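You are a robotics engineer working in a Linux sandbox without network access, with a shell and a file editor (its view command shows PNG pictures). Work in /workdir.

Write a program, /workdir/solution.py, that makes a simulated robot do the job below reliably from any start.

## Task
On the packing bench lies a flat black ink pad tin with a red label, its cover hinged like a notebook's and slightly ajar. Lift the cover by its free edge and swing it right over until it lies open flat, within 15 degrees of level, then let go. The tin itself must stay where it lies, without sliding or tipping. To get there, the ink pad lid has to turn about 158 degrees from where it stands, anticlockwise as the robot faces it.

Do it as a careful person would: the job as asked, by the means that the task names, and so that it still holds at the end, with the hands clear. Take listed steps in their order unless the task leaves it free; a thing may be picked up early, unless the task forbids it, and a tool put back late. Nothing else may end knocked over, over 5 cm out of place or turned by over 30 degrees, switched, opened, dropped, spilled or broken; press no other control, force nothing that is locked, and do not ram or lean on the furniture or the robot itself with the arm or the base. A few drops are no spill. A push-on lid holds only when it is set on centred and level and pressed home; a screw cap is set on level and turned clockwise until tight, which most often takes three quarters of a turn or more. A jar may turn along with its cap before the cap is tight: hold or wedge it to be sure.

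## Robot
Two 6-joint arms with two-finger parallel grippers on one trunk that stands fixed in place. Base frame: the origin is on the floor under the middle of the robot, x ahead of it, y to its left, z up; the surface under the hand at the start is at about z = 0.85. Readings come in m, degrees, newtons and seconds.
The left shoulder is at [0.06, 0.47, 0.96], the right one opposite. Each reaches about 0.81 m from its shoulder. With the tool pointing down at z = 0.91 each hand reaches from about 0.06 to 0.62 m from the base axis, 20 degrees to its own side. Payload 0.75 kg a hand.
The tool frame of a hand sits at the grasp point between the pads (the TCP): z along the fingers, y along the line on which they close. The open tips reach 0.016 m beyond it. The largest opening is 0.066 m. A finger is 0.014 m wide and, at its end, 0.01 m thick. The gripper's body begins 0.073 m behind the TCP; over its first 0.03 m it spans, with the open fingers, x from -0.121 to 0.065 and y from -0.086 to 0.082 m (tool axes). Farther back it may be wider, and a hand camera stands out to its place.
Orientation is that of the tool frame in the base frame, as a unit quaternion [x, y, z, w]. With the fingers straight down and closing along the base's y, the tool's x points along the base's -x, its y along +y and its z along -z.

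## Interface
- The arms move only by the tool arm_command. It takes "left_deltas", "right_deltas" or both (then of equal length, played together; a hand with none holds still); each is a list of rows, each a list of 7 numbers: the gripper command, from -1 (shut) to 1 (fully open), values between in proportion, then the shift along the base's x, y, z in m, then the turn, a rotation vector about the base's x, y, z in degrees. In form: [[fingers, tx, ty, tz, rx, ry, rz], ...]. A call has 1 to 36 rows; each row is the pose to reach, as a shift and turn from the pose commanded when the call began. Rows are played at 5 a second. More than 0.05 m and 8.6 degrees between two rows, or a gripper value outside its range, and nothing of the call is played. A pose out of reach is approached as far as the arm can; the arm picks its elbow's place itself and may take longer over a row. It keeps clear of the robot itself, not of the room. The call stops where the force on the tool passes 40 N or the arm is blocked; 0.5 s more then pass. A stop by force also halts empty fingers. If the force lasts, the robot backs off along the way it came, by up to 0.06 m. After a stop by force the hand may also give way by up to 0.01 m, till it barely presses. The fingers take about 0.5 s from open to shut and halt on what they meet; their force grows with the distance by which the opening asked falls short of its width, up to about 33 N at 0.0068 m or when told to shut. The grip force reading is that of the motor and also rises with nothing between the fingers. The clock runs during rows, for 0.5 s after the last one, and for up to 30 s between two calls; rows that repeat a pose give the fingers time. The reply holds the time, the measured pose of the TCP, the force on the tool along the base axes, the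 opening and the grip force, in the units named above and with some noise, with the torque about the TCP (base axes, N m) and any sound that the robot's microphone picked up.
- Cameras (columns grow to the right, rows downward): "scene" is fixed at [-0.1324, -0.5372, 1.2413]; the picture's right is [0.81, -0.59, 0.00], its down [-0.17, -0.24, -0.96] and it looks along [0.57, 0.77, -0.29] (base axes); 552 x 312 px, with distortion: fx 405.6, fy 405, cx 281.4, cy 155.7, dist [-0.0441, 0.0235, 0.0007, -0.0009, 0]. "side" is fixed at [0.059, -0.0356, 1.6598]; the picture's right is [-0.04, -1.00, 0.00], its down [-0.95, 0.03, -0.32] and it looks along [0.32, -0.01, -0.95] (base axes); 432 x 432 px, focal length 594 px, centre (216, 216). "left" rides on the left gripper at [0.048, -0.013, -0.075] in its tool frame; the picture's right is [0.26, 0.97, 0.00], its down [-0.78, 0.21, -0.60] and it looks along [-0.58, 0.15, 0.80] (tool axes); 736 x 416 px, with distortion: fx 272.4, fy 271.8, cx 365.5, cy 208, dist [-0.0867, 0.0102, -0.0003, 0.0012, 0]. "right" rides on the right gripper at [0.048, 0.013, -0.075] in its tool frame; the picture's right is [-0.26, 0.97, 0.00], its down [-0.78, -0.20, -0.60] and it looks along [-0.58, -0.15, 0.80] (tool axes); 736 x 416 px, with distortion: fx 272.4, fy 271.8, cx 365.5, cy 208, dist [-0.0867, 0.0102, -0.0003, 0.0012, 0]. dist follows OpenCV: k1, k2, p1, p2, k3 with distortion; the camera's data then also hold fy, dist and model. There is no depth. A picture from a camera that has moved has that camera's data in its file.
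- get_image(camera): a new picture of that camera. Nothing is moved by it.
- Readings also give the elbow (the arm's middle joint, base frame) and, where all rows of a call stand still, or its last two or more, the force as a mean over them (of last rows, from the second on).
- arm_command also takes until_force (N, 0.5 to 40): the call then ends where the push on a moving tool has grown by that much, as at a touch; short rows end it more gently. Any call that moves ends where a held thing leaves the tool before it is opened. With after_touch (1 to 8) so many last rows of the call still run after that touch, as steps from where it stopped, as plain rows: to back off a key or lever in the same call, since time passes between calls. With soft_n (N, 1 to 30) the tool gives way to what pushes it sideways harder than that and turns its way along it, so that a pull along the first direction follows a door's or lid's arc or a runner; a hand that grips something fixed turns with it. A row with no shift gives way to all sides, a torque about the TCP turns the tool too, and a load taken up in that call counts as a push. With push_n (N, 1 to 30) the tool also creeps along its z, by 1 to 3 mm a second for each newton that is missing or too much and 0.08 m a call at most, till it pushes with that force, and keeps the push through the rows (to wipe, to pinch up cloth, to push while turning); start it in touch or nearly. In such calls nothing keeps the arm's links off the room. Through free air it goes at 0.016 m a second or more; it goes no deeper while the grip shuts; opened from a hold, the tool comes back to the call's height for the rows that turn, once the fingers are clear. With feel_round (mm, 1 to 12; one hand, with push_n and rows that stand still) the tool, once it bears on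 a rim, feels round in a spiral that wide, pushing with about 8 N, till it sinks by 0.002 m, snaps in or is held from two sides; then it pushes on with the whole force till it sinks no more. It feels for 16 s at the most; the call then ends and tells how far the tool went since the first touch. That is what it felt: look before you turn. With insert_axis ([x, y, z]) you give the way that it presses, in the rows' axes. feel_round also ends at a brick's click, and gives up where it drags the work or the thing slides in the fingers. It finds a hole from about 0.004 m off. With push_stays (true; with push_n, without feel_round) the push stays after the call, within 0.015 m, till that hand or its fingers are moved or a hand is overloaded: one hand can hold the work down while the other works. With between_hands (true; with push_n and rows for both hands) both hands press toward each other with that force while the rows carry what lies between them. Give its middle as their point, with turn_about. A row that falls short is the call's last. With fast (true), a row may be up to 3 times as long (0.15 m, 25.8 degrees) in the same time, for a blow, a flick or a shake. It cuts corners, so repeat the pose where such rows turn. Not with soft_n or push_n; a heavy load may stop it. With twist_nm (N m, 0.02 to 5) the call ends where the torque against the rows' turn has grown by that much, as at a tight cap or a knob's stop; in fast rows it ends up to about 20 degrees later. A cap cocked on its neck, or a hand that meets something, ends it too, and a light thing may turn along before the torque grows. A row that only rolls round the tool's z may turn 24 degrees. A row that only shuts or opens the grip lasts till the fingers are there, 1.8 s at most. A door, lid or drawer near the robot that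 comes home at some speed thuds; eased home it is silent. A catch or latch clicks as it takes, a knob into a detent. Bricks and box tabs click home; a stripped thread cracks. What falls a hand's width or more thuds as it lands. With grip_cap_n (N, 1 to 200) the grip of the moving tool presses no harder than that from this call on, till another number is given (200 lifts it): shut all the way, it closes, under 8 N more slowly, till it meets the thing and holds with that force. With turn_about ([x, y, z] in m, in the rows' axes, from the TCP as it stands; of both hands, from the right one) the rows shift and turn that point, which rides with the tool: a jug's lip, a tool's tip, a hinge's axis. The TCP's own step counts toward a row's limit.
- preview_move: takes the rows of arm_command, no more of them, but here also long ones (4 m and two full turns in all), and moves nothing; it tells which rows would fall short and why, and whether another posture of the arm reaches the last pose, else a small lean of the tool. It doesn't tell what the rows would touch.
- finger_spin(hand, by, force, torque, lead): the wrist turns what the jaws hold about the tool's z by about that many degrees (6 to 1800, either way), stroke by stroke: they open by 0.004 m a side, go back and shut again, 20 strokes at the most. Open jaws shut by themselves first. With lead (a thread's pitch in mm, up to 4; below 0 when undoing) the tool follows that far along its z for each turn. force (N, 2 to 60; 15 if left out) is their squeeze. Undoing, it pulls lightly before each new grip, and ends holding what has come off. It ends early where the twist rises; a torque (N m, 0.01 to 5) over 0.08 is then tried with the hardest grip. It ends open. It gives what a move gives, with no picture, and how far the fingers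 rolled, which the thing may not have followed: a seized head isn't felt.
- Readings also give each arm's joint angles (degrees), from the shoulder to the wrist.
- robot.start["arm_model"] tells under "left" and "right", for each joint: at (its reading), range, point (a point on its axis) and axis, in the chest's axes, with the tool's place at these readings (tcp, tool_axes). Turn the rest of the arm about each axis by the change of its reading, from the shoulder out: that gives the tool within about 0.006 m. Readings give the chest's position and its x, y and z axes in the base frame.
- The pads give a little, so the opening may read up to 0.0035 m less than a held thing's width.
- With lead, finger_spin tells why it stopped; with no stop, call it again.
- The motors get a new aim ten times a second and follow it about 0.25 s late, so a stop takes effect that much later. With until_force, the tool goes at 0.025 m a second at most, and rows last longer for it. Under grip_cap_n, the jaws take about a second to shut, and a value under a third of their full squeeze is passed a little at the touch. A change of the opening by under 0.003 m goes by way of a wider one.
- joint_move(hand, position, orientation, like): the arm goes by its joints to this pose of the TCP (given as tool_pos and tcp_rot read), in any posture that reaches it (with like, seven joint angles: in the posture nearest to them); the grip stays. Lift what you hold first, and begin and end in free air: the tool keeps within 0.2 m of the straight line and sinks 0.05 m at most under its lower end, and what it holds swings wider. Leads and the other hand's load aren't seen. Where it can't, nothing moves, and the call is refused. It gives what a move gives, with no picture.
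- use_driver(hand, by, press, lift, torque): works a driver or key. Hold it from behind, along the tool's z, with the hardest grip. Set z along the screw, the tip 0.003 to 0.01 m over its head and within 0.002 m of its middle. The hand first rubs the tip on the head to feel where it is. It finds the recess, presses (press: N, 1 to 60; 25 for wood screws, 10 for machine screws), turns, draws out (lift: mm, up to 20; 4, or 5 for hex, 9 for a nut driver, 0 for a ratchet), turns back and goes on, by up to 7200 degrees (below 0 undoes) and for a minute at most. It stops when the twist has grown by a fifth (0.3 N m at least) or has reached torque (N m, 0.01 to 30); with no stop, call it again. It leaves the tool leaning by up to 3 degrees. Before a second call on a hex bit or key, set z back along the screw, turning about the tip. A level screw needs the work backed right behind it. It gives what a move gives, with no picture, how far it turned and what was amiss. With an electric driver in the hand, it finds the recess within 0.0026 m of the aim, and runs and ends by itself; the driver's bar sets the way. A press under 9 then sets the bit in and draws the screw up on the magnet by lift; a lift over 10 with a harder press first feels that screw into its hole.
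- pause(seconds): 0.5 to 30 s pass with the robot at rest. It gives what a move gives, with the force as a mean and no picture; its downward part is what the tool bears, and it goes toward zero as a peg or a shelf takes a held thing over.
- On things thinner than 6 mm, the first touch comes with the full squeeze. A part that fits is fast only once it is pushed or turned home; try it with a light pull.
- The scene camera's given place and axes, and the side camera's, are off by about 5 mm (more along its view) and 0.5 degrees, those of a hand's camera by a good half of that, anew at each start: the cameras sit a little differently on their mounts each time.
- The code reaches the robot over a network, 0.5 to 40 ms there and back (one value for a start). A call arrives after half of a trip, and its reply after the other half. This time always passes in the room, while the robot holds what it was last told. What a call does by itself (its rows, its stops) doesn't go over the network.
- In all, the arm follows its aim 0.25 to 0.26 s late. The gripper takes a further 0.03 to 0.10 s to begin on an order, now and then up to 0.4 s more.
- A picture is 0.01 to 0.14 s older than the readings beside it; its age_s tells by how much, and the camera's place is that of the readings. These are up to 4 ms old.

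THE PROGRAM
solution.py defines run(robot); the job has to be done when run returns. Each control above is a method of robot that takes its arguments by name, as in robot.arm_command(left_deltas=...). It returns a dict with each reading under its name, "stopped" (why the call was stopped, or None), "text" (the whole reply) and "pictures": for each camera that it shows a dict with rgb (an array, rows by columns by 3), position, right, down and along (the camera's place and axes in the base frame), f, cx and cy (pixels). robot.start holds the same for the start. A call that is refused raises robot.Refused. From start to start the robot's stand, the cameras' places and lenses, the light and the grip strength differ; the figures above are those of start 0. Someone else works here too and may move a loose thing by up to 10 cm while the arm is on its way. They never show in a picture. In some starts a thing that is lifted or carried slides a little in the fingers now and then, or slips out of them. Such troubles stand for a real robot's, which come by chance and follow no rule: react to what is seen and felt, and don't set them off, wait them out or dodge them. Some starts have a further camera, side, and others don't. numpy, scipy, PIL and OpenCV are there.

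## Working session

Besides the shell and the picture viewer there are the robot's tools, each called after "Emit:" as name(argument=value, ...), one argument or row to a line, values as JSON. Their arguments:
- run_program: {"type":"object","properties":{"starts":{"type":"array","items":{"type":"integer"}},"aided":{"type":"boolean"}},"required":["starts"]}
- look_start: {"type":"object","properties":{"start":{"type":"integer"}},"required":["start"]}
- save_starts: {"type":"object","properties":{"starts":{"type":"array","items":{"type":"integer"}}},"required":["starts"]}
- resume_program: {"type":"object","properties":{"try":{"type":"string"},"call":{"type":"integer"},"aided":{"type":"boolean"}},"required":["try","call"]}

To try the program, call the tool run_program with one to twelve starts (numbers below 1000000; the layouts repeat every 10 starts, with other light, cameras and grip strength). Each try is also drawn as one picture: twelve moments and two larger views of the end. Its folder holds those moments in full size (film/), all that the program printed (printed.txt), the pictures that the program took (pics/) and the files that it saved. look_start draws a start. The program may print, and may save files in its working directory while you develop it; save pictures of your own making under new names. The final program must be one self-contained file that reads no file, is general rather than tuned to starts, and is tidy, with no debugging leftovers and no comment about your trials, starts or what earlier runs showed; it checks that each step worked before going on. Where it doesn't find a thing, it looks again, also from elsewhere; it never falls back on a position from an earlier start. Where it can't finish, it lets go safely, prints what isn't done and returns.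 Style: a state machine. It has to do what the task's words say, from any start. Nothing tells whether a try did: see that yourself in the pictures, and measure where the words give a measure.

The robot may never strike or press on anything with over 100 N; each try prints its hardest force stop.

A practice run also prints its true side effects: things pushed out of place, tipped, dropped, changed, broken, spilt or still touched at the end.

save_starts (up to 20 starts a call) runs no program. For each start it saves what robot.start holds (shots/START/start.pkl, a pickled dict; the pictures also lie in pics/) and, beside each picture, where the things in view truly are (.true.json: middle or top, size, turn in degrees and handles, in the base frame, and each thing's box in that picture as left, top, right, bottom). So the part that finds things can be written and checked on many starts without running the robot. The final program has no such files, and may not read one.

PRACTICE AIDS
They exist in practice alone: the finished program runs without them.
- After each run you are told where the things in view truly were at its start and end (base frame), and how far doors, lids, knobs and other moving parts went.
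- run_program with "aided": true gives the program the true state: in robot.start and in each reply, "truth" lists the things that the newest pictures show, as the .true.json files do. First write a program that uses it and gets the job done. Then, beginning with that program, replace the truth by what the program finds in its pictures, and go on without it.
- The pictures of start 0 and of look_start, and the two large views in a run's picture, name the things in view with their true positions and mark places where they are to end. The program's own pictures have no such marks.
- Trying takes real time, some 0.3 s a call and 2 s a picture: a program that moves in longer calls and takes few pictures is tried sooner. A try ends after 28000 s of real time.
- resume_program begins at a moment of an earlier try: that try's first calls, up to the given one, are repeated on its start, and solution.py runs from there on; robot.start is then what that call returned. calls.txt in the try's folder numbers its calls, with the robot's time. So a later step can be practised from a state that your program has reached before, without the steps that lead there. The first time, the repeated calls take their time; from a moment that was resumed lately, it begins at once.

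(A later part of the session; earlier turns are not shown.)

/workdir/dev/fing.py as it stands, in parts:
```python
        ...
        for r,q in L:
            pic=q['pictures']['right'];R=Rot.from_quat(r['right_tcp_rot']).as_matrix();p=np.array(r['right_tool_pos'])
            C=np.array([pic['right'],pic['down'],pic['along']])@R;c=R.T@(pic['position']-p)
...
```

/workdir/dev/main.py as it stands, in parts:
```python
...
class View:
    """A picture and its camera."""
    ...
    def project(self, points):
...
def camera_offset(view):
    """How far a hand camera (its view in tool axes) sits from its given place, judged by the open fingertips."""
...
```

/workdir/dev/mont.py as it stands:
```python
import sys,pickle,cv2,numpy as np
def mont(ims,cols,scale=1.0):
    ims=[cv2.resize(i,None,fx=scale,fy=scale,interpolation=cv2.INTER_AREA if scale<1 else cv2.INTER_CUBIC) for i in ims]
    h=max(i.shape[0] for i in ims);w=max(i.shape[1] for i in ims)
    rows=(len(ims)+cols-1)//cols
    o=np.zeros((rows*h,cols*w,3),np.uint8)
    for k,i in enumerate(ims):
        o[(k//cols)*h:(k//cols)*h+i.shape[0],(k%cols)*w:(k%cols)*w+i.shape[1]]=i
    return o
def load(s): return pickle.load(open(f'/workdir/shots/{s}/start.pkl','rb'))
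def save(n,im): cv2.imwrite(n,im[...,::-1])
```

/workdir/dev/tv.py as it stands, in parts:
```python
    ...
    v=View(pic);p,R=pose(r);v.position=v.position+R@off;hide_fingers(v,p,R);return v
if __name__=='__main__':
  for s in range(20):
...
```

```bash
cd /workdir; cat runs/006_start2/dev.txt; echo; grep TRK runs/006_start3/dev.txt; echo; grep TRK runs/006_start4/dev.txt
```

```text
   mv [-40. -80. 125.] err [ 1.5 -0.8  0.7] sag [ 0.1  0.  -0.7 -0.3  0.1 -0.1] lead [ 0.2  0.9  0.4  0.1 -0.1 -0.1]
   mv [   0. -125.   72.] err [-0.3 -1.7 -0.7] sag [ 0.2  0.1 -0.9 -0.4  0.2  0.1] lead [-0.   0.9 -0.1 -0.1  0.1  0.1]
TRK  18.7-> 17.5 q1.00 d7.9 P [364.5 -13.5 855.2] skew [ 2.   2.3 -5.2] rn [   4.8 -147.6   27. ] {'lid': 17.4, 'tin': ([0.36, -0.048, 0.857], 0.0, 0)}
   mv [   0.  -115.6   46.3] err [-0.6  1.4  0.1] sag [ 0.1  0.1 -0.9 -0.6  0.2  0.2] lead [-0.2  0.9  0.4 -0.1  0.1 -0. ]
TRK  17.5-> 17.3 q1.00 d4.6 P [361.6 -10.4 856.9] skew [ 1.2  3.3 -4.8] rn [   2.3 -125.3    7.8] {'lid': 17.4, 'tin': ([0.36, -0.048, 0.857], 0.0, 0)}
   mv [  0.  -93.3  22.5] err [-1.3  0.7  0. ] sag [ 0.1  0.  -0.7 -0.2  0.1 -0.3] lead [ 0.2  0.9 -0.4  0.1 -0.1 -0.1]
TRK  17.3-> 17.3 q0.99 d0.7 P [361.2 -10.2 857.5] skew [ 1.2  3.4 -4.9] rn [ -1.  -95.2  -6.5] {'lid': 17.4, 'tin': ([0.36, -0.048, 0.857], 0.0, 0)}
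   mv [  0.  -87.5  21.1] err [0.4 0.8 1.1] sag [ 0.1  0.1 -0.9 -1.1  0.   0.5] lead [ 0.2  0.9 -0.4 -0.1 -0.1  0.1]
   mv [  0.  -81.7  19.6] err [ 0.  -0.1 -0.2] sag [ 0.1  0.  -0.8 -0.7 -0.1  0.2] lead [ 0.2  0.9 -0.4  0.  -0.1  0. ]
TRK  17.3-> 17.2 q0.97 d0.2 P [361.2 -10.4 857.4] skew [ 1.2  3.5 -4.9] rn [  0.  -83.7  -5.4] {'lid': 17.4, 'tin': ([0.36, -0.048, 0.857], 0.0, 0)}
   mv [  0.  -76.9  18.3] err [-0.1 -0.2  0.2] sag [ 0.1  0.1 -0.9 -0.9  0.1  0.2] lead [ 0.2  0.9 -0.4  0.1 -0.  -0.1]
   mv [  0.  -72.   17.1] err [-0.3  0.9  0.1] sag [-0.1  0.2 -0.9 -0.9  0.4  0.2] lead [ 0.1  0.9 -0.4  0.1  0.   0.1]
   mv [  0.  -67.2  15.9] err [ 0.2 -0.5 -1.9] sag [-0.1  0.  -1.1 -1.4  0.4  0.6] lead [ 0.2  0.9 -0.4 -0.1 -0.1  0.1]
   mv [  0.  -62.3  14.7] err [0.8 0.  0.5] sag [ 0.1 -0.  -1.  -1.5  0.2  0.8] lead [ 0.2  0.9 -0.4 -0.1 -0.1  0.1]
TRK  17.2-> 17.1 q0.96 d0.5 P [361.5 -10.8 857.5] skew [ 1.2  3.6 -4.8] rn [  0.5 -63.6  -3.8] {'lid': 17.4, 'tin': ([0.36, -0.048, 0.857], 0.0, 0)}
   mv [  0.  -61.4  19.5] err [-0.6  0.  -3.4] sag [ 0.  -0.4 -0.7 -0.8  0.   0.3] lead [ 0.2 -0.9 -0.3  0.1  0.  -0.1]
   mv [  0.  -60.5  24.3] err [ 0.   1.2 -1.2] sag [-0.1 -0.6 -0.5 -0.8  0.2  0. ] lead [ 0.1 -0.9 -0.3 -0.1  0.1 -0. ]
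   mv [  0.  -59.3  29.1] err [0.6 0.3 0.6] sag [-0.  -0.6 -0.6 -1.   0.1  0.3] lead [ 0.2 -0.9 -0.4 -0.1  0.1  0.1]
   mv [  0.  -57.7  33.7] err [ 0.6 -0.2 -0.5] sag [ 0.  -0.6 -0.6 -1.2  0.1  0.5] lead [ 0.2 -0.9 -0.4 -0.1 -0.1  0.1]
TRK  30.0-> 30.3 q0.98 d1.3 P [362.5 -10.8 856.6] skew [ 1.4  3.6 -5.2] rn [ -0.4 -67.3   0.3] {'lid': 30.7, 'tin': ([0.361, -0.048, 0.857], 0.0, 0)}
   mv [  0.  -55.8  38. ] err [ 0.6 -0.4  1.1] sag [ 0.  -0.5 -0.5 -0.8  0.1  0.2] lead [ 0.2 -0.9 -0.4  0.1 -0.1 -0. ]
   mv [  0.  -53.5  42.2] err [-0.9 -0.8 -1.9] sag [ 0.  -0.5 -0.8 -1.3  0.2  0.7] lead [ 0.2 -0.9 -0.4 -0.1 -0.1  0.1]
   mv [  0.  -51.   46.2] err [-0.4 -0.  -0.3] sag [-0.  -0.5 -0.8 -1.   0.4  0.5] lead [ 0.2 -0.9 -0.4  0.  -0.  -0. ]
   mv [  0.  -48.2  50.1] err [0.  0.1 0.8] sag [-0.1 -0.4 -0.8 -0.9  0.4  0.4] lead [ 0.2 -0.9 -0.4 -0.1 -0.1  0.1]
TRK  45.0-> 46.7 q0.99 d1.1 P [362.8 -11.2 855.7] skew [ 1.6  3.5 -5.1] rn [ -0.2 -70.3   0.9] {'lid': 47.1, 'tin': ([0.36, -0.049, 0.857], 0.0, 0)}
   mv [  0.  -44.   53.3] err [0.2 0.4 2.3] sag [-0.1 -0.2 -0.7 -0.8  0.5  0.2] lead [ 0.2  0.9 -0.4 -0.  -0.1  0. ]
   mv [  0.  -39.6  56.2] err [-0.6 -0.7  1.1] sag [-0.1 -0.1 -0.8 -0.7  0.4  0.1] lead [ 0.2  0.9 -0.4 -0.1 -0.1  0. ]
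   mv [  0.  -35.   58.7] err [-0.  -0.1  0.2] sag [-0.1 -0.1 -0.9 -0.8  0.4  0.2] lead [ 0.2  0.9 -0.4 -0.1 -0.1  0.1]
   mv [  0.  -30.3  60.9] err [ 0.2 -0.1 -1. ] sag [-0.  -0.1 -1.  -1.1  0.4  0.8] lead [ 0.2  0.9 -0.4 -0.1 -0.1  0.1]
   mv [  0.  -25.3  62.7] err [-0.4  0.3 -0.5] sag [-0.1 -0.1 -1.2 -1.5  0.7  1.1] lead [ 0.2  0.9 -0.4 -0.1  0.   0.1]
TRK  65.0-> 67.2 q0.94 d3.1 P [363.1 -12.8 853. ] skew [ 1.5  3.6 -5.2] rn [ -0.7 -68.8   3.6] {'lid': 66.6, 'tin': ([0.36, -0.048, 0.857], 0.0, 0)}
   mv [  0.  -17.4  64.7] err [ 0.1 -0.6  0. ] sag [-0.  -0.1 -1.1 -1.2  0.4  0.7] lead [ 0.2  0.9 -0.4  0.  -0.1 -0.1]
   mv [ 0.  -9.3 65.8] err [ 0.4  0.4 -0.3] sag [ 0.  -0.2 -1.  -1.3  0.3  0.8] lead [ 0.2  0.9 -0.4 -0.1 -0.1  0.1]
   mv [ 0.  -1.7 66. ] err [-0.5 -0.4  0.3] sag [-0.1 -0.  -1.2 -1.2  0.6  0.7] lead [ 0.2  0.9 -0.4 -0.1  0.   0. ]
   mv [ 0.   5.4 65.5] err [ 0.5 -1.1 -0.7] sag [-0.   0.  -1.3 -1.2  0.8  0.8] lead [ 0.2  0.9 -0.4 -0.1 -0.   0.1]
TRK  90.0-> 91.0 q0.82 d1.6 P [363.4 -14.  852.1] skew [ 1.4  3.7 -5.3] rn [  0.2 -65.9   4.3] {'lid': 89.8, 'tin': ([0.36, -0.048, 0.857], 0.0, 0)}
   mv [ 0.  12.4 64.2] err [-0.4 -0.3 -1.2] sag [-0.  -0.  -1.4 -1.2  0.8  0.8] lead [ 0.2  0.9 -0.4 -0.1 -0.1  0.1]
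   mv [ 0.  19.1 62.2] err [ 0.9 -0.3  0.3] sag [ 0.  -0.  -1.4 -1.2  0.8  0.7] lead [ 0.2  0.9 -0.4 -0.1  0.1  0.1]
   mv [ 0.  25.6 59.5] err [0.6 0.2 0.1] sag [-0.  -0.1 -1.2 -0.8  0.8  0.4] lead [ 0.2  0.9 -0.3  0.1  0.1 -0. ]
   mv [ 0.  31.7 56.1] err [ 0.2  1.  -0.7] sag [-0.1 -0.3 -1.  -0.8  0.8  0.3] lead [ 0.2  0.9 -0.4 -0.1  0.1  0.1]
TRK 115.0->115.7 q0.94 d2.3 P [364.6 -13.4 853.9] skew [ 1.5  3.2 -5.4] rn [ -1.  -62.2   5.6] {'lid': 116.7, 'tin': ([0.36, -0.048, 0.857], 0.0, 0)}
   mv [ 0.  37.4 52.1] err [-0.2 -0.9  0.3] sag [-0.1 -0.1 -1.1 -0.4  0.8  0. ] lead [ 0.2  0.9 -0.4  0.1  0.1 -0. ]
   mv [ 0.  42.5 47.8] err [-0.1 -0.4 -0.3] sag [-0.1 -0.1 -1.3 -0.7  0.9  0.3] lead [ 0.2  0.9 -0.4 -0.1  0.1  0.1]
   mv [ 0.  47.1 42.9] err [ 1.5  0.1 -0.1] sag [ 0.  -0.3 -0.9 -0.5  0.6  0.2] lead [ 0.2  0.9 -0.2 -0.  -0.1  0.1]
   mv [ 0.  51.1 37.6] err [ 0.9  0.  -0.5] sag [ 0.1 -0.3 -0.9 -0.7  0.7  0.4] lead [ 0.2  0.9 -0.4 -0.1 -0.1  0.1]
TRK 140.0->140.0 q0.89 d0.9 P [365.1 -14.  853.5] skew [ 1.5  3.  -5.1] rn [  0.3 -63.7   4.6] {'lid': 141.3, 'tin': ([0.36, -0.047, 0.857], 0.0, 0)}
   mv [ 0.  54.7 31.6] err [-0.1 -0.  -0.1] sag [ 0.  -0.3 -1.  -0.5  0.8  0.3] lead [ 0.2  0.9 -0.4 -0.  -0.1  0. ]
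   mv [ 0.  57.6 25.4] err [-0.8 -1.   0.5] sag [ 0.1 -0.1 -1.2 -0.6  0.7  0.3] lead [ 0.2  0.9 -0.4 -0.1 -0.1  0.1]
   mv [ 0.  59.6 19.2] err [-0.9  0.4 -1. ] sag [-0.  -0.2 -1.2 -0.6  0.8  0.2] lead [ 0.2  0.9 -0.4 -0.1 -0.1  0. ]
TRK 160.0->163.4 q1.00 d0.7 P [364.9 -14.5 854. ] skew [ 1.6  3.6 -5.2] rn [ -0.8 -63.    0.2] {'lid': 163.9, 'tin': ([0.36, -0.047, 0.857], 0.0, 0)}
   mv [ 0.  61.2 11.6] err [-0.5  1.1  1.3] sag [-0.1 -0.2 -1.1 -0.4  0.8  0. ] lead [ 0.2  0.9 -0.4 -0.  -0.1 -0.1]
TRK 168.0->169.9 q0.99 d1.0 P [365.1 -14.9 854.9] skew [ 1.6  3.4 -5.3] rn [ -0.6 -63.8  -0.8] {'lid': 169.7, 'tin': ([0.36, -0.047, 0.857], 0.0, 0)}
   mv [ 0.  61.6  8.6] err [-0.1  0.8  1.9] sag [-0.2 -0.  -1.1 -0.4  0.9 -0.1] lead [ 0.1  0.9 -0.4  0.1 -0.1 -0.1]
TRK 173.0->171.5 q1.00 d0.4 P [364.9 -15.  855.3] skew [ 1.6  3.3 -5.4] rn [  0.1 -63.3  -0.8] {'lid': 171.0, 'tin': ([0.36, -0.047, 0.857], 0.0, 0)}
   mv [ 0.1 60.5 30.2] err [  0.5  -2.  -10.9] sag [-0.1 -0.6 -1.4 -0.7  1.2  0.5] lead [-0.2 -0.9 -0.4 -0.1  0.1  0.1]
   mv [  0. -40. 100.] err [ 1.3 -0.9  3.5] sag [ 0.  -0.6 -1.3 -0.7  1.1  0.5] lead [-0.  -0.8  0.4 -0.  -0.1 -0.1]
TRK 171.5->172.5 q0.97 d4.0 P [364.4 -17.2 851.9] skew [ 0.3  3.4 -5.1] rn [   1.9   24.5 -111. ] {'lid': 171.0, 'tin': ([0.36, -0.047, 0.857], 0.0, 0)}
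Done: the cover lies open, 7 degrees from level.
mount [-4.3  1.4  0.9] 1.0 cpu 5.7990485000000005

TRK  17.8-> 17.3 q1.00 d4.7 P [361.6 -62.3 859.6] skew [ 0.5 -1.6 -0.2] rn [   1.8 -143.8   28.8] {'lid': 17.4, 'tin': ([0.36, -0.098, 0.857], 0.0, 0)}
TRK  17.3-> 17.3 q0.99 d3.1 P [362.5 -60.4 861.7] skew [-0.3 -1.2 -0.5] rn [  -0.7 -125.7    6.1] {'lid': 17.4, 'tin': ([0.36, -0.098, 0.857], 0.0, 0)}
TRK  17.3-> 17.2 q0.97 d0.7 P [362.8 -60.  862.3] skew [-0.3 -1.1 -0.5] rn [ -1.7 -95.5  -7.5] {'lid': 17.4, 'tin': ([0.36, -0.098, 0.857], 0.0, 0)}
TRK  17.2-> 17.2 q0.97 d0.6 P [362.7 -60.5 862. ] skew [-0.3 -1.1 -0.4] rn [  0.5 -83.6  -4.7] {'lid': 17.4, 'tin': ([0.36, -0.098, 0.857], 0.0, 0)}
TRK  17.2-> 17.1 q0.94 d0.9 P [363.5 -60.1 861.8] skew [-0.3 -1.1 -0.5] rn [ -0.  -64.6  -3.8] {'lid': 17.4, 'tin': ([0.36, -0.098, 0.857], 0.0, 0)}
TRK  30.0-> 29.7 q0.97 d0.6 P [363.1 -60.4 861.6] skew [-0.1 -1.2 -0.7] rn [  1.2 -66.6   0.5] {'lid': 30.2, 'tin': ([0.36, -0.098, 0.857], 0.0, 0)}
TRK  45.0-> 46.1 q0.95 d1.2 P [362.9 -61.3 860.8] skew [ 0.2 -1.3 -0.4] rn [  0.2 -69.7   1.5] {'lid': 46.7, 'tin': ([0.36, -0.099, 0.857], 0.0, 0)}
TRK  65.0-> 66.1 q0.80 d1.3 P [362.8 -62.1 859.8] skew [ 0.3 -1.5 -0.3] rn [  0.2 -68.4   3.2] {'lid': 66.8, 'tin': ([0.36, -0.099, 0.857], 0.0, 0)}
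TRK  90.0-> 92.3 q0.80 d4.1 P [362.9 -64.  856.1] skew [-0.  -1.   0.1] rn [ -0.9 -68.5   4.6] {'lid': 90.9, 'tin': ([0.36, -0.099, 0.857], 0.0, 0)}
TRK 115.0->115.4 q0.70 d2.0 P [364.1 -63.7 857.7] skew [ 0.2 -1.4  0.4] rn [ -0.2 -62.3   5.4] {'lid': 115.6, 'tin': ([0.36, -0.098, 0.857], -1.0, 0)}
TRK 140.0->140.1 q0.87 d0.9 P [364.6 -64.2 858.1] skew [ 0.2 -1.3  0.3] rn [ -0.1 -62.6   4.6] {'lid': 139.9, 'tin': ([0.36, -0.097, 0.857], -1.0, 0)}
TRK 160.0->160.6 q0.93 d1.0 P [364.5 -63.8 857.3] skew [ 0.2 -0.8  0.6] rn [ -0.2 -62.5   0.5] {'lid': 160.9, 'tin': ([0.36, -0.097, 0.857], -1.0, 0)}
TRK 168.0->170.6 q0.98 d0.9 P [364.7 -63.9 856.4] skew [ 0.3 -0.7  0.6] rn [ -1.  -61.9  -1.3] {'lid': 171.4, 'tin': ([0.36, -0.097, 0.857], -1.0, 0)}
TRK 173.0->175.0 q0.96 d1.3 P [364.9 -64.2 857.7] skew [ 0.4 -1.   0.5] rn [  0.  -62.6  -1.8] {'lid': 175.0, 'tin': ([0.36, -0.097, 0.857], -1.0, 0)}
TRK 175.0->175.3 q0.90 d4.7 P [361.5 -66.  855.1] skew [-0.9 -0.9  0.5] rn [   4.4   29.5 -109.6] {'lid': 175.0, 'tin': ([0.36, -0.097, 0.857], -1.0, 0)}

TRK  18.1-> 17.3 q0.98 d8.0 P [363.9  38.3 862.8] skew [-0.2 -2.9 -0.3] rn [   3.6 -145.6   21.4] {'lid': 17.4, 'tin': ([0.36, 0.002, 0.857], 0.0, 0)}
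TRK  17.3-> 17.2 q0.98 d7.9 P [367.6  42.4 868.5] skew [-1.8 -2.1 -0.6] rn [  -1.3 -126.     4.7] {'lid': 17.4, 'tin': ([0.36, 0.002, 0.857], 0.0, 0)}
TRK  17.2-> 17.1 q0.97 d0.9 P [368.4  42.4 868.8] skew [-1.9 -2.  -0.6] rn [ -2.2 -94.5  -4.4] {'lid': 17.4, 'tin': ([0.36, 0.002, 0.857], 0.0, 0)}
TRK  17.1-> 17.2 q0.95 d0.4 P [368.2  42.2 868.5] skew [-2.  -2.  -0.5] rn [  0.3 -82.9  -4.9] {'lid': 17.4, 'tin': ([0.36, 0.002, 0.857], 0.0, 0)}
TRK  17.2-> 17.1 q0.94 d0.3 P [368.2  41.9 868.4] skew [-1.9 -2.1 -0.5] rn [ -0.8 -63.6  -4.4] {'lid': 17.4, 'tin': ([0.36, 0.002, 0.857], 0.0, 0)}
TRK  30.0-> 30.6 q0.98 d1.1 P [367.6  41.4 867.6] skew [-1.7 -2.2 -1. ] rn [  1.1 -66.4  -0.2] {'lid': 30.9, 'tin': ([0.36, 0.002, 0.857], 0.0, 0)}
TRK  45.0-> 47.4 q0.97 d1.8 P [366.8  40.2 866.5] skew [-1.5 -2.5 -1. ] rn [  0.2 -69.4   0.7] {'lid': 47.7, 'tin': ([0.36, 0.001, 0.857], 0.0, 0)}
TRK  65.0-> 67.7 q0.99 d3.1 P [366.7  37.9 864.5] skew [-1.5 -2.8 -1.1] rn [  0.4 -67.6   3. ] {'lid': 67.5, 'tin': ([0.361, 0.001, 0.857], 0.0, 0)}
TRK  90.0-> 90.9 q0.93 d3.1 P [365.3  36.2 862.3] skew [-1.3 -2.9 -1.2] rn [  1.  -68.5   5.2] {'lid': 90.2, 'tin': ([0.361, 0.002, 0.857], 0.0, 0)}
TRK 115.0->115.3 q0.93 d1.7 P [365.2  34.5 861.9] skew [-1.1 -2.9 -1.1] rn [ -0.2 -65.5   5.2] {'lid': 114.3, 'tin': ([0.361, 0.002, 0.857], 0.0, 0)}
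TRK 140.0->138.5 q0.92 d0.7 P [365.6  34.  862.3] skew [-1.1 -2.9 -0.8] rn [ -0.  -63.6   5. ] {'lid': 137.4, 'tin': ([0.361, 0.003, 0.857], 0.0, 0)}
TRK 160.0->159.9 q0.99 d0.9 P [365.6  34.6 861.7] skew [-1.2 -2.4 -0.4] rn [ -1.8 -63.3   0.9] {'lid': 159.0, 'tin': ([0.361, 0.003, 0.857], 0.0, 0)}
TRK 168.0->171.7 q0.97 d0.4 P [365.7  34.8 862. ] skew [-1.1 -2.5 -0.5] rn [ -0.5 -60.5  -1.2] {'lid': 170.5, 'tin': ([0.361, 0.003, 0.857], 0.0, 0)}
TRK 171.7->172.3 q0.99 d1.8 P [364.6  34.6 860.6] skew [-1.1 -2.7 -0.7] rn [   0.5   24.6 -111.7] {'lid': 170.5, 'tin': ([0.361, 0.003, 0.857], 0.0, 0)}
```

View /workdir/runs/006_start3/film.png

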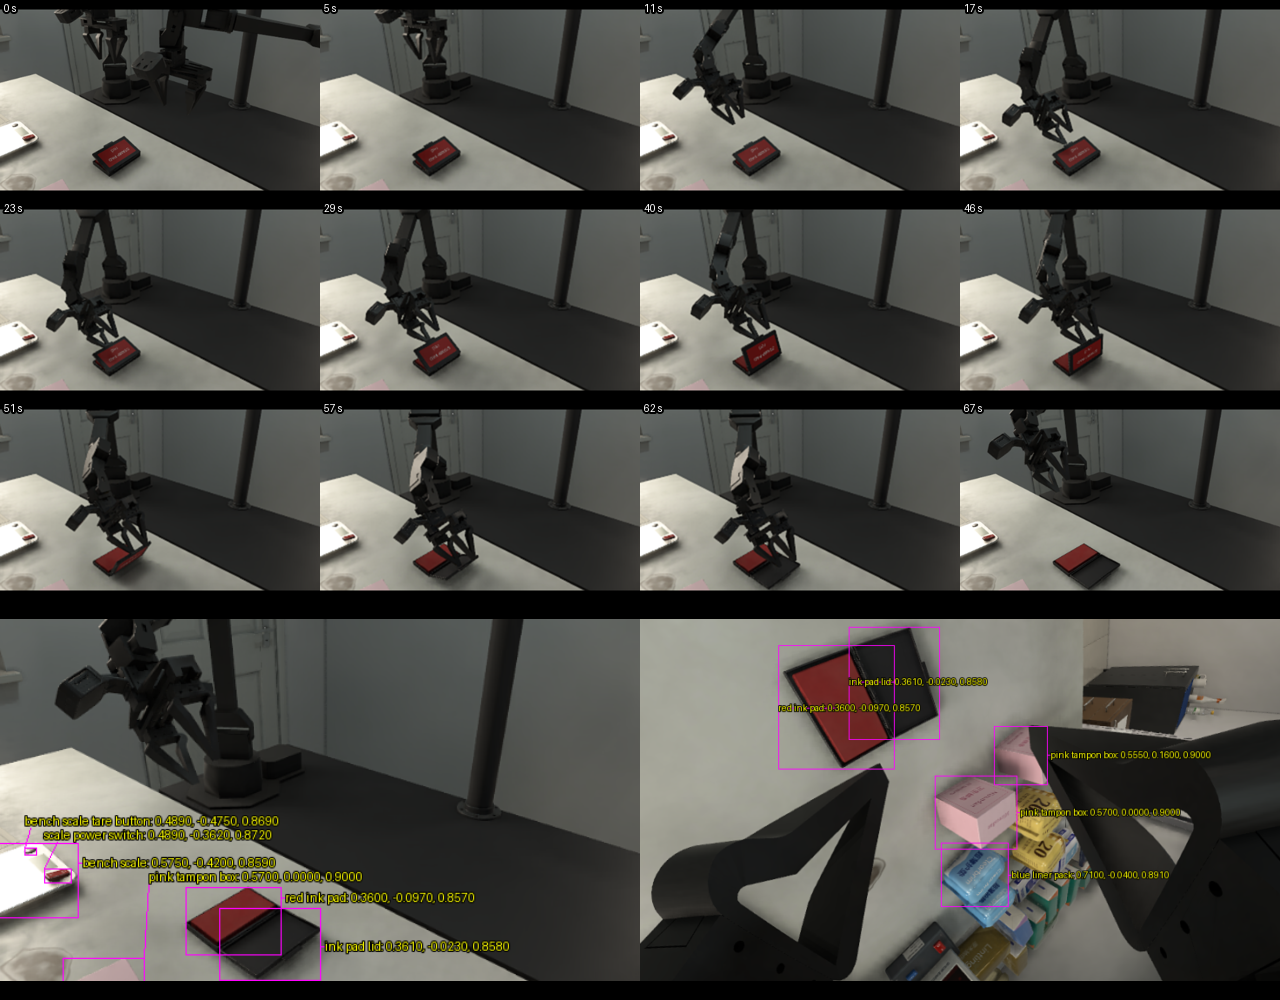

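Emit:
run_program(
  starts=[0,1,5,6,7,8,9,10,11,12,13,14],
  aided=true,
)

```text
start 0: the program ran to its end; ended at 67 s after 61 calls; force stops 0; side effects: none; picture: runs/007_start0/film.png
truly, at the start (base frame, m): ink pad lid middle [0.36, -0.098, 0.877], turned to 17.4 degrees (shut 0.0, open 175.0); red ink pad middle [0.36, -0.098, 0.857], turned 0.0 degrees; pink tampon box middle [0.555, 0.16, 0.9], turned -87.0 degrees; pink tampon box middle [0.57, 0.0, 0.9], turned -99.0 degrees; scale power switch middle [0.489, -0.362, 0.872], turned to -9.0 degrees (shut -9.0, open 9.0); yellow pad pack middle [0.69, 0.14, 0.904], turned -95.0 degrees; yellow pad pack middle [0.64, 0.32, 0.904], turned -76.0 degrees; blue liner pack middle [0.71, -0.04, 0.891], turned -86.0 degrees; bench scale middle [0.575, -0.42, 0.859], turned -90.0 degrees
truly, at the end (base frame, m): ink pad lid middle [0.36, -0.023, 0.858], turned to 175.0 degrees (shut 0.0, open 175.0); red ink pad middle [0.36, -0.098, 0.857], turned 0.0 degrees; pink tampon box middle [0.57, 0.0, 0.9], turned -99.0 degrees; pink tampon box middle [0.555, 0.16, 0.9], turned -87.0 degrees; blue liner pack middle [0.71, -0.04, 0.891], turned -86.0 degrees; bench scale middle [0.575, -0.42, 0.859], turned -90.0 degrees; yellow pad pack middle [0.64, 0.32, 0.904], turned -76.0 degrees
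truly, parts that move: ink pad lid turns from 0 (shut) to 175 (open) degrees: 17.4 at the start, 17.4 to 175 on the way, 175 at the end; scale power switch turns from -9 (shut) to 9 (open) degrees: -9 at the start, -9 to -9 on the way, -9 at the end
Done: the cover lies open, 8 degrees from level.
mount [-2.5  3.3 -1.2] 1.0 cpu 4.689951597

start 1: the program ran to its end; ended at 64 s after 61 calls; force stops 0; side effects: none; picture: runs/007_start1/film.png
truly, at the start (base frame, m): ink pad lid middle [0.36, 0.002, 0.877], turned to 17.4 degrees (shut 0.0, open 175.0); red ink pad middle [0.36, 0.002, 0.857], turned 0.0 degrees; pink tampon box middle [0.555, 0.26, 0.9], turned -87.0 degrees; pink tampon box middle [0.57, 0.1, 0.9], turned -99.0 degrees; yellow pad pack middle [0.69, 0.24, 0.904], turned -95.0 degrees; yellow pad pack middle [0.64, 0.42, 0.904], turned -76.0 degrees; bench scale middle [0.575, -0.32, 0.859], turned -90.0 degrees; blue liner pack middle [0.71, 0.06, 0.891], turned -86.0 degrees
truly, at the end (base frame, m): ink pad lid middle [0.361, 0.077, 0.858], turned to 175.0 degrees (shut 0.0, open 175.0); red ink pad middle [0.361, 0.003, 0.857], turned 0.0 degrees; pink tampon box middle [0.57, 0.1, 0.9], turned -99.0 degrees; pink tampon box middle [0.555, 0.26, 0.9], turned -87.0 degrees; yellow pad pack middle [0.64, 0.42, 0.904], turned -76.0 degrees; blue liner pack middle [0.71, 0.06, 0.891], turned -86.0 degrees; bench scale middle [0.575, -0.32, 0.859], turned -90.0 degrees
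truly, parts that move: ink pad lid turns from 0 (shut) to 175 (open) degrees: 17.4 at the start, 17.4 to 175 on the way, 175 at the end
Done: the cover lies open, 5 degrees from level.
mount [-2.3  0.2 -5. ] 1.0 cpu 4.450671376

start 5: the program ran to its end; ended at 65 s after 62 calls; force stops 0; side effects: none; picture: runs/007_start5/film.png
truly, at the start (base frame, m): ink pad lid middle [0.36, -0.048, 0.877], turned to 17.4 degrees (shut 0.0, open 175.0); red ink pad middle [0.36, -0.048, 0.857], turned 0.0 degrees; scale power switch middle [0.489, -0.312, 0.872], turned to -9.0 degrees (shut -9.0, open 9.0); pink tampon box middle [0.57, 0.05, 0.9], turned -99.0 degrees; pink tampon box middle [0.555, 0.21, 0.9], turned -87.0 degrees; bench scale middle [0.575, -0.37, 0.859], turned -90.0 degrees; blue liner pack middle [0.71, 0.01, 0.891], turned -86.0 degrees
truly, at the end (base frame, m): ink pad lid middle [0.36, 0.028, 0.86], turned to 172.6 degrees (shut 0.0, open 175.0); red ink pad middle [0.36, -0.047, 0.857], turned 0.0 degrees; pink tampon box middle [0.57, 0.05, 0.9], turned -99.0 degrees; scale power switch middle [0.489, -0.312, 0.872], turned to -9.0 degrees (shut -9.0, open 9.0); pink tampon box middle [0.555, 0.21, 0.9], turned -87.0 degrees; blue liner pack middle [0.71, 0.01, 0.891], turned -86.0 degrees; bench scale middle [0.575, -0.37, 0.859], turned -90.0 degrees; yellow pad pack middle [0.64, 0.37, 0.904], turned -76.0 degrees
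truly, parts that move: ink pad lid turns from 0 (shut) to 175 (open) degrees: 17.4 at the start, 17.4 to 172.6 on the way, 172.6 at the end; scale power switch turns from -9 (shut) to 9 (open) degrees: -9 at the start, -9 to -9 on the way, -9 at the end; bench scale tare button slides from 0 (shut) to 2 (open) mm: -0 at the start, -0 to -0 on the way, -0 at the end
Done: the cover lies open, 6 degrees from level.
mount [-0.1 -3.  -8.4] 1.0 cpu 5.119948613

start 6: the program ran to its end; ended at 67 s after 61 calls; force stops 0; side effects: none; picture: runs/007_start6/film.png
truly, at the start (base frame, m): ink pad lid middle [0.36, -0.098, 0.877], turned to 17.4 degrees (shut 0.0, open 175.0); scale power switch middle [0.489, -0.362, 0.872], turned to -9.0 degrees (shut -9.0, open 9.0); red ink pad middle [0.36, -0.098, 0.857], turned 0.0 degrees; bench scale middle [0.575, -0.42, 0.859], turned -90.0 degrees; pink tampon box middle [0.57, 0.0, 0.9], turned -99.0 degrees; pink tampon box middle [0.555, 0.16, 0.9], turned -87.0 degrees; goods-in card middle [0.555, -0.605, 0.85], turned -87.0 degrees; printer power switch middle [0.79, -0.37, 0.929], turned to -9.0 degrees (shut -9.0, open 9.0); blue liner pack middle [0.71, -0.04, 0.891], turned -86.0 degrees; print key middle [0.788, -0.446, 0.928], slid to -0.0 (shut 0.0, open 0.003); yellow pad pack middle [0.69, 0.14, 0.904], turned -95.0 degrees; printer lid latch middle [0.81, -0.41, 0.937], slid to -0.0 (shut 0.0, open 0.007)
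truly, at the end (base frame, m): ink pad lid middle [0.36, -0.022, 0.86], turned to 172.9 degrees (shut 0.0, open 175.0); red ink pad middle [0.36, -0.097, 0.857], turned 0.0 degrees; pink tampon box middle [0.57, 0.0, 0.9], turned -99.0 degrees; scale power switch middle [0.489, -0.362, 0.872], turned to -9.0 degrees (shut -9.0, open 9.0); pink tampon box middle [0.555, 0.16, 0.9], turned -87.0 degrees; blue liner pack middle [0.71, -0.04, 0.891], turned -86.0 degrees; bench scale middle [0.575, -0.42, 0.859], turned -90.0 degrees; yellow pad pack middle [0.64, 0.32, 0.904], turned -76.0 degrees
truly, parts that move: ink pad lid turns from 0 (shut) to 175 (open) degrees: 17.4 at the start, 17.4 to 172.9 on the way, 172.9 at the end; scale power switch turns from -9 (shut) to 9 (open) degrees: -9 at the start, -9 to -9 on the way, -9 at the end; printer power switch turns from -9 (shut) to 9 (open) degrees: -9 at the start, -9 to -9 on the way, -9 at the end; print key slides from 0 (shut) to 3 (open) mm: -0 at the start, -0 to -0 on the way, -0 at the end; printer lid latch slides from 0 (shut) to 7 (open) mm: -0 at the start, -0 to -0 on the way, -0 at the end
Done: the cover lies open, 8 degrees from level.
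mount [-5.3  3.2  0.3] 1.0 cpu 4.341648510000001

start 7: the program ran to its end; ended at 65 s after 61 calls; force stops 0; side effects: none; picture: runs/007_start7/film.png
truly, at the start (base frame, m): ink pad lid middle [0.36, 0.002, 0.877], turned to 17.4 degrees (shut 0.0, open 175.0); red ink pad middle [0.36, 0.002, 0.857], turned 0.0 degrees; scale power switch middle [0.489, -0.262, 0.872], turned to -9.0 degrees (shut -9.0, open 9.0); pink tampon box middle [0.57, 0.1, 0.9], turned -99.0 degrees; pink tampon box middle [0.555, 0.26, 0.9], turned -87.0 degrees; bench scale middle [0.575, -0.32, 0.859], turned -90.0 degrees; blue liner pack middle [0.71, 0.06, 0.891], turned -86.0 degrees
truly, at the end (base frame, m): ink pad lid middle [0.36, 0.077, 0.86], turned to 172.2 degrees (shut 0.0, open 175.0); red ink pad middle [0.361, 0.002, 0.857], turned 1.0 degrees; pink tampon box middle [0.57, 0.1, 0.9], turned -99.0 degrees; scale power switch middle [0.489, -0.262, 0.872], turned to -9.0 degrees (shut -9.0, open 9.0); pink tampon box middle [0.555, 0.26, 0.9], turned -87.0 degrees; yellow pad pack middle [0.64, 0.42, 0.904], turned -76.0 degrees; blue liner pack middle [0.71, 0.06, 0.891], turned -86.0 degrees; bench scale middle [0.575, -0.32, 0.859], turned -90.0 degrees
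truly, parts that move: ink pad lid turns from 0 (shut) to 175 (open) degrees: 17.4 at the start, 17.4 to 172.2 on the way, 172.2 at the end; scale power switch turns from -9 (shut) to 9 (open) degrees: -9 at the start, -9 to -9 on the way, -9 at the end
Done: the cover lies open, 7 degrees from level.
mount [-5.7  0.3  0.2] 1.0 cpu 4.051105066

start 8: the program ran to its end; ended at 65 s after 61 calls; force stops 0; side effects: none; picture: runs/007_start8/film.png
truly, at the start (base frame, m): ink pad lid middle [0.36, -0.048, 0.877], turned to 17.4 degrees (shut 0.0, open 175.0); red ink pad middle [0.36, -0.048, 0.857], turned 0.0 degrees; pink tampon box middle [0.555, 0.21, 0.9], turned -87.0 degrees; scale power switch middle [0.489, -0.312, 0.872], turned to -9.0 degrees (shut -9.0, open 9.0); pink tampon box middle [0.57, 0.05, 0.9], turned -99.0 degrees; bench scale middle [0.575, -0.37, 0.859], turned -90.0 degrees; yellow pad pack middle [0.69, 0.19, 0.904], turned -95.0 degrees; yellow pad pack middle [0.64, 0.37, 0.904], turned -76.0 degrees; blue liner pack middle [0.71, 0.01, 0.891], turned -86.0 degrees
truly, at the end (base frame, m): ink pad lid middle [0.36, 0.028, 0.858], turned to 175.0 degrees (shut 0.0, open 175.0); red ink pad middle [0.361, -0.046, 0.857], turned 1.0 degrees; pink tampon box middle [0.57, 0.05, 0.9], turned -99.0 degrees; pink tampon box middle [0.555, 0.21, 0.9], turned -87.0 degrees; blue liner pack middle [0.71, 0.01, 0.891], turned -86.0 degrees; yellow pad pack middle [0.64, 0.37, 0.904], turned -76.0 degrees; bench scale middle [0.575, -0.37, 0.859], turned -90.0 degrees
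truly, parts that move: ink pad lid turns from 0 (shut) to 175 (open) degrees: 17.4 at the start, 17.4 to 175 on the way, 175 at the end; scale power switch turns from -9 (shut) to 9 (open) degrees: -9 at the start, -9 to -9 on the way, -9 at the end
Done: the cover lies open, 6 degrees from level.
mount [-3.2  1.3 -5.5] 1.0 cpu 5.575093912000001

start 9: the program ran to its end; ended at 56 s after 51 calls; force stops 0; side effects: none; picture: runs/007_start9/film.png
truly, at the start (base frame, m): ink pad lid middle [0.36, -0.098, 0.877], turned to 17.4 degrees (shut 0.0, open 175.0); pink tampon box middle [0.555, 0.16, 0.9], turned -87.0 degrees; red ink pad middle [0.36, -0.098, 0.857], turned 0.0 degrees; pink tampon box middle [0.57, 0.0, 0.9], turned -99.0 degrees; scale power switch middle [0.489, -0.362, 0.872], turned to -9.0 degrees (shut -9.0, open 9.0); yellow pad pack middle [0.69, 0.14, 0.904], turned -95.0 degrees; yellow pad pack middle [0.64, 0.32, 0.904], turned -76.0 degrees; bench scale tare button middle [0.489, -0.475, 0.869], slid to -0.0 (shut 0.0, open 0.002); blue liner pack middle [0.71, -0.04, 0.891], turned -86.0 degrees
truly, at the end (base frame, m): ink pad lid middle [0.36, -0.098, 0.877], turned to 17.4 degrees (shut 0.0, open 175.0); red ink pad middle [0.36, -0.098, 0.857], turned 0.0 degrees; pink tampon box middle [0.57, 0.0, 0.9], turned -99.0 degrees; scale power switch middle [0.489, -0.362, 0.872], turned to -9.0 degrees (shut -9.0, open 9.0); pink tampon box middle [0.555, 0.16, 0.9], turned -87.0 degrees; blue liner pack middle [0.71, -0.04, 0.891], turned -86.0 degrees; bench scale middle [0.575, -0.42, 0.859], turned -90.0 degrees; yellow pad pack middle [0.64, 0.32, 0.904], turned -76.0 degrees
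truly, parts that move: ink pad lid turns from 0 (shut) to 175 (open) degrees: 17.4 at the start, 17.4 to 17.4 on the way, 17.4 at the end; scale power switch turns from -9 (shut) to 9 (open) degrees: -9 at the start, -9 to -9 on the way, -9 at the end; bench scale tare button slides from 0 (shut) to 2 (open) mm: -0 at the start, -0 to -0 on the way, -0 at the end
inspect: the hand camera does not show the tin and the fingertips clearly
inspect: the hand camera does not show the tin and the fingertips clearly
inspect: the hand camera does not show the tin and the fingertips clearly
inspect: the hand camera does not show the tin and the fingertips clearly
inspect: the hand camera does not show the tin and the fingertips clearly
inspect: the hand camera does not show the tin and the fingertips clearly
inspect: the hand camera does not show the tin and the fingertips clearly
Not done: the cover does not lie flat; it was last seen 17 degrees open.
mount [-2.8 -1.1 -1.8] 0.7380952380952381 cpu 22.101586095

start 10: the program ran to its end; ended at 66 s after 61 calls; force stops 0; side effects: none; picture: runs/007_start10/film.png
truly, at the start (base frame, m): ink pad lid middle [0.36, -0.098, 0.877], turned to 17.4 degrees (shut 0.0, open 175.0); red ink pad middle [0.36, -0.098, 0.857], turned 0.0 degrees; pink tampon box middle [0.555, 0.16, 0.9], turned -87.0 degrees; pink tampon box middle [0.57, 0.0, 0.9], turned -99.0 degrees; scale power switch middle [0.489, -0.362, 0.872], turned to -9.0 degrees (shut -9.0, open 9.0); bench scale middle [0.575, -0.42, 0.859], turned -90.0 degrees; yellow pad pack middle [0.69, 0.14, 0.904], turned -95.0 degrees; yellow pad pack middle [0.64, 0.32, 0.904], turned -76.0 degrees; blue liner pack middle [0.71, -0.04,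 0.891], turned -86.0 degrees
truly, at the end (base frame, m): ink pad lid middle [0.36, -0.023, 0.858], turned to 175.0 degrees (shut 0.0, open 175.0); red ink pad middle [0.36, -0.098, 0.857], turned 0.0 degrees; pink tampon box middle [0.57, 0.0, 0.9], turned -99.0 degrees; pink tampon box middle [0.555, 0.16, 0.9], turned -87.0 degrees; blue liner pack middle [0.71, -0.04, 0.891], turned -86.0 degrees; bench scale middle [0.575, -0.42, 0.859], turned -90.0 degrees; yellow pad pack middle [0.64, 0.32, 0.904], turned -76.0 degrees
truly, parts that move: ink pad lid turns from 0 (shut) to 175 (open) degrees: 17.4 at the start, 17.4 to 175 on the way, 175 at the end; scale power switch turns from -9 (shut) to 9 (open) degrees: -9 at the start, -9 to -9 on the way, -9 at the end; bench scale tare button slides from 0 (shut) to 2 (open) mm: -0 at the start, -0 to -0 on the way, -0 at the end
Done: the cover lies open, 7 degrees from level.
mount [-2.4 -0.3 -5.2] 1.0 cpu 4.366588323

start 11: the program ran to its end; ended at 67 s after 61 calls; force stops 0; side effects: none; picture: runs/007_start11/film.png
truly, at the start (base frame, m): ink pad lid middle [0.36, 0.002, 0.877], turned to 17.4 degrees (shut 0.0, open 175.0); red ink pad middle [0.36, 0.002, 0.857], turned 0.0 degrees; pink tampon box middle [0.555, 0.26, 0.9], turned -87.0 degrees; pink tampon box middle [0.57, 0.1, 0.9], turned -99.0 degrees; bench scale middle [0.575, -0.32, 0.859], turned -90.0 degrees; yellow pad pack middle [0.69, 0.24, 0.904], turned -95.0 degrees; blue liner pack middle [0.71, 0.06, 0.891], turned -86.0 degrees; yellow pad pack middle [0.64, 0.42, 0.904], turned -76.0 degrees
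truly, at the end (base frame, m): ink pad lid middle [0.361, 0.078, 0.858], turned to 175.0 degrees (shut 0.0, open 175.0); red ink pad middle [0.36, 0.003, 0.857], turned 0.0 degrees; pink tampon box middle [0.57, 0.1, 0.9], turned -99.0 degrees; pink tampon box middle [0.555, 0.26, 0.9], turned -87.0 degrees; blue liner pack middle [0.71, 0.06, 0.891], turned -86.0 degrees; yellow pad pack middle [0.64, 0.42, 0.904], turned -76.0 degrees; bench scale middle [0.575, -0.32, 0.859], turned -90.0 degrees
truly, parts that move: ink pad lid turns from 0 (shut) to 175 (open) degrees: 17.4 at the start, 17.4 to 175 on the way, 175 at the end
Done: the cover lies open, 6 degrees from level.
mount [-1.6 -0.2 -6.1] 1.0 cpu 5.4703649080000005

start 12: the program ran to its end; ended at 65 s after 61 calls; force stops 0; side effects: none; picture: runs/007_start12/film.png
truly, at the start (base frame, m): ink pad lid middle [0.36, -0.048, 0.877], turned to 17.4 degrees (shut 0.0, open 175.0); red ink pad middle [0.36, -0.048, 0.857], turned 0.0 degrees; pink tampon box middle [0.555, 0.21, 0.9], turned -87.0 degrees; pink tampon box middle [0.57, 0.05, 0.9], turned -99.0 degrees; scale power switch middle [0.489, -0.312, 0.872], turned to -9.0 degrees (shut -9.0, open 9.0); yellow pad pack middle [0.69, 0.19, 0.904], turned -95.0 degrees; yellow pad pack middle [0.64, 0.37, 0.904], turned -76.0 degrees; blue liner pack middle [0.71, 0.01, 0.891], turned -86.0 degrees
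truly, at the end (base frame, m): ink pad lid middle [0.361, 0.027, 0.858], turned to 175.0 degrees (shut 0.0, open 175.0); red ink pad middle [0.36, -0.047, 0.857], turned 0.0 degrees; pink tampon box middle [0.57, 0.05, 0.9], turned -99.0 degrees; pink tampon box middle [0.555, 0.21, 0.9], turned -87.0 degrees; blue liner pack middle [0.71, 0.01, 0.891], turned -86.0 degrees; yellow pad pack middle [0.64, 0.37, 0.904], turned -76.0 degrees; bench scale middle [0.575, -0.37, 0.859], turned -90.0 degrees
truly, parts that move: ink pad lid turns from 0 (shut) to 175 (open) degrees: 17.4 at the start, 17.4 to 175 on the way, 175 at the end; scale power switch turns from -9 (shut) to 9 (open) degrees: -9 at the start, -9 to -9 on the way, -9 at the end
Done: the cover lies open, 4 degrees from level.
mount [-2.  -0.5 -4.3] 1.0 cpu 4.692140965

start 13: the program ran to its end; ended at 65 s after 61 calls; force stops 0; side effects: none; picture: runs/007_start13/film.png
truly, at the start (base frame, m): ink pad lid middle [0.36, -0.098, 0.877], turned to 17.4 degrees (shut 0.0, open 175.0); red ink pad middle [0.36, -0.098, 0.857], turned 0.0 degrees; pink tampon box middle [0.555, 0.16, 0.9], turned -87.0 degrees; pink tampon box middle [0.57, 0.0, 0.9], turned -99.0 degrees; scale power switch middle [0.489, -0.362, 0.872], turned to -9.0 degrees (shut -9.0, open 9.0); bench scale middle [0.575, -0.42, 0.859], turned -90.0 degrees
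truly, at the end (base frame, m): ink pad lid middle [0.36, -0.023, 0.859], turned to 174.2 degrees (shut 0.0, open 175.0); red ink pad middle [0.361, -0.098, 0.857], turned 0.0 degrees; pink tampon box middle [0.57, 0.0, 0.9], turned -99.0 degrees; pink tampon box middle [0.555, 0.16, 0.9], turned -87.0 degrees; blue liner pack middle [0.71, -0.04, 0.891], turned -86.0 degrees; bench scale middle [0.575, -0.42, 0.859], turned -90.0 degrees; yellow pad pack middle [0.64, 0.32, 0.904], turned -76.0 degrees
truly, parts that move: ink pad lid turns from 0 (shut) to 175 (open) degrees: 17.4 at the start, 17.4 to 174.2 on the way, 174.2 at the end; scale power switch turns from -9 (shut) to 9 (open) degrees: -9 at the start, -9 to -9 on the way, -9 at the end
Done: the cover lies open, 6 degrees from level.
mount [-0.2  1.6 -0.7] 1.0 cpu 4.854542468

start 14: the program ran to its end; ended at 64 s after 59 calls; force stops 0; side effects: none; picture: runs/007_start14/film.png
truly, at the start (base frame, m): ink pad lid middle [0.36, 0.002, 0.877], turned to 17.4 degrees (shut 0.0, open 175.0); red ink pad middle [0.36, 0.002, 0.857], turned 0.0 degrees; pink tampon box middle [0.555, 0.26, 0.9], turned -87.0 degrees; scale power switch middle [0.489, -0.262, 0.872], turned to -9.0 degrees (shut -9.0, open 9.0); pink tampon box middle [0.57, 0.1, 0.9], turned -99.0 degrees; bench scale middle [0.575, -0.32, 0.859], turned -90.0 degrees; yellow pad pack middle [0.69, 0.24, 0.904], turned -95.0 degrees; yellow pad pack middle [0.64, 0.42, 0.904], turned -76.0 degrees; blue liner pack middle [0.71, 0.06, 0.891], turned -86.0 degrees
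truly, at the end (base frame, m): ink pad lid middle [0.36, 0.078, 0.861], turned to 170.6 degrees (shut 0.0, open 175.0); red ink pad middle [0.36, 0.003, 0.857], turned 0.0 degrees; pink tampon box middle [0.57, 0.1, 0.9], turned -99.0 degrees; scale power switch middle [0.489, -0.262, 0.872], turned to -9.0 degrees (shut -9.0, open 9.0); pink tampon box middle [0.555, 0.26, 0.9], turned -87.0 degrees; blue liner pack middle [0.71, 0.06, 0.891], turned -86.0 degrees; yellow pad pack middle [0.64, 0.42, 0.904], turned -76.0 degrees; bench scale middle [0.575, -0.32, 0.859], turned -90.0 degrees
truly, parts that move: ink pad lid turns from 0 (shut) to 175 (open) degrees: 17.4 at the start, 17.4 to 170.6 on the way, 170.6 at the end; scale power switch turns from -9 (shut) to 9 (open) degrees: -9 at the start, -9 to -9 on the way, -9 at the end
Done: the cover lies open, 8 degrees from level.
mount [-8.1 -1.9  1.9] 1.0 cpu 5.80009609
```

```bash
cd /workdir; ls runs/007_start9 runs/007_start9/pics | head -60; cat runs/007_start9/calls.txt | head -12 | cut -c1-200; cat runs/007_start9/pics/$(ls runs/007_start9/pics | grep right.json | head -2 | tail -1)
```

```text
runs/007_start9:
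calls.txt
dev.txt
film
film.png
log.pkl
pics
printed.txt
solution.py

runs/007_start9/pics:
000_left.json
000_left.png
000_right.json
000_right.png
000_scene.json
000_scene.png
000_side.json
000_side.png
002_side.json
002_side.png
005_right.json
005_right.png
007_right.json
007_right.png
009_right.json
009_right.png
010_side.json
010_side.png
013_right.json
013_right.png
015_right.json
015_right.png
018_right.json
018_right.png
019_side.json
019_side.png
021_right.json
021_right.png
023_right.json
023_right.png
026_right.json
026_right.png
027_side.json
027_side.png
029_right.json
029_right.png
031_right.json
031_right.png
034_right.json
034_right.png
035_side.json
035_side.png
037_right.json
037_right.png
039_right.json
039_right.png
042_right.json
042_right.png
043_side.json
1 4.5 s arm_command
2 4.5 s get_image
3 7.1 s arm_command
4 7.1 s get_image
5 9.3 s arm_command
6 9.3 s get_image
7 12.0 s arm_command
8 12.0 s get_image
9 13.3 s get_image
10 14.9 s arm_command
11 14.9 s get_image
12 16.9 s arm_command
{"position": [0.2748, -0.1327, 1.0845], "right": [0.2613, 0.9076, 0.3286], "down": [0.771, -0.401, 0.4947], "along": [0.5808, 0.1241, -0.8045], "f": 272.4, "cx": 365.5, "cy": 208.0, "fy": 271.8, "dist": [-0.0867, 0.0102, -0.0003, 0.0012, 0], "model": "radial", "age_s": 0.048}
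```

```bash
cd /workdir/dev; cat > tf.py <<'E'
import sys,json,cv2,numpy as np,glob
from mont import *
import main as M
def pic(p):
    d=json.load(open(p.replace('.png','.json'))); d['rgb']=cv2.imread(p)[...,::-1].copy(); return d
def toolview(run,p):
    v=M.View(pic(p))
    v.position=np.array([0.048,0.013,-0.075]); 
    from scipy.spatial.transform import Rotation
    s=load(0); v0=M.View(s['pictures']['right']); R=Rotation.from_quat(s['right_tcp_rot']).as_matrix()
    v.position=(v0.position-s['right_tool_pos'])@R; v.axes=v0.axes@R
    return v
if __name__=='__main__':
    ims=[]
    for p in sys.argv[1:]:
        v=toolview(None,p); off,q=M.camera_offset(v); print(p,off*1000,q)
        im=cv2.resize(v.rgb.astype(np.uint8),None,fx=2,fy=2,interpolation=cv2.INTER_CUBIC)
        im=(255*(im/255.)**0.6).astype(np.uint8)
        for s in(-1,1):
            c=v.project(M.FINGER_OUTLINE*[1,s,1]-off)
            cv2.polylines(im,[np.round((c+0.25)*2*8).astype(np.int32)],False,(0,255,0),1,cv2.LINE_AA,3)
        ims.append(im)
    save('m.png',mont(ims,1))
E
python tf.py ../runs/007_start9/pics/005_right.png ../runs/007_start9/pics/009_right.png
```

```text
../runs/007_start9/pics/005_right.png [-2.72795504 -1.05409274 -1.65171073] 0.7976190476190477
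../runs/007_start9/pics/009_right.png [-2.75517645 -1.04080714 -1.5397185 ] 0.6904761904761905
```

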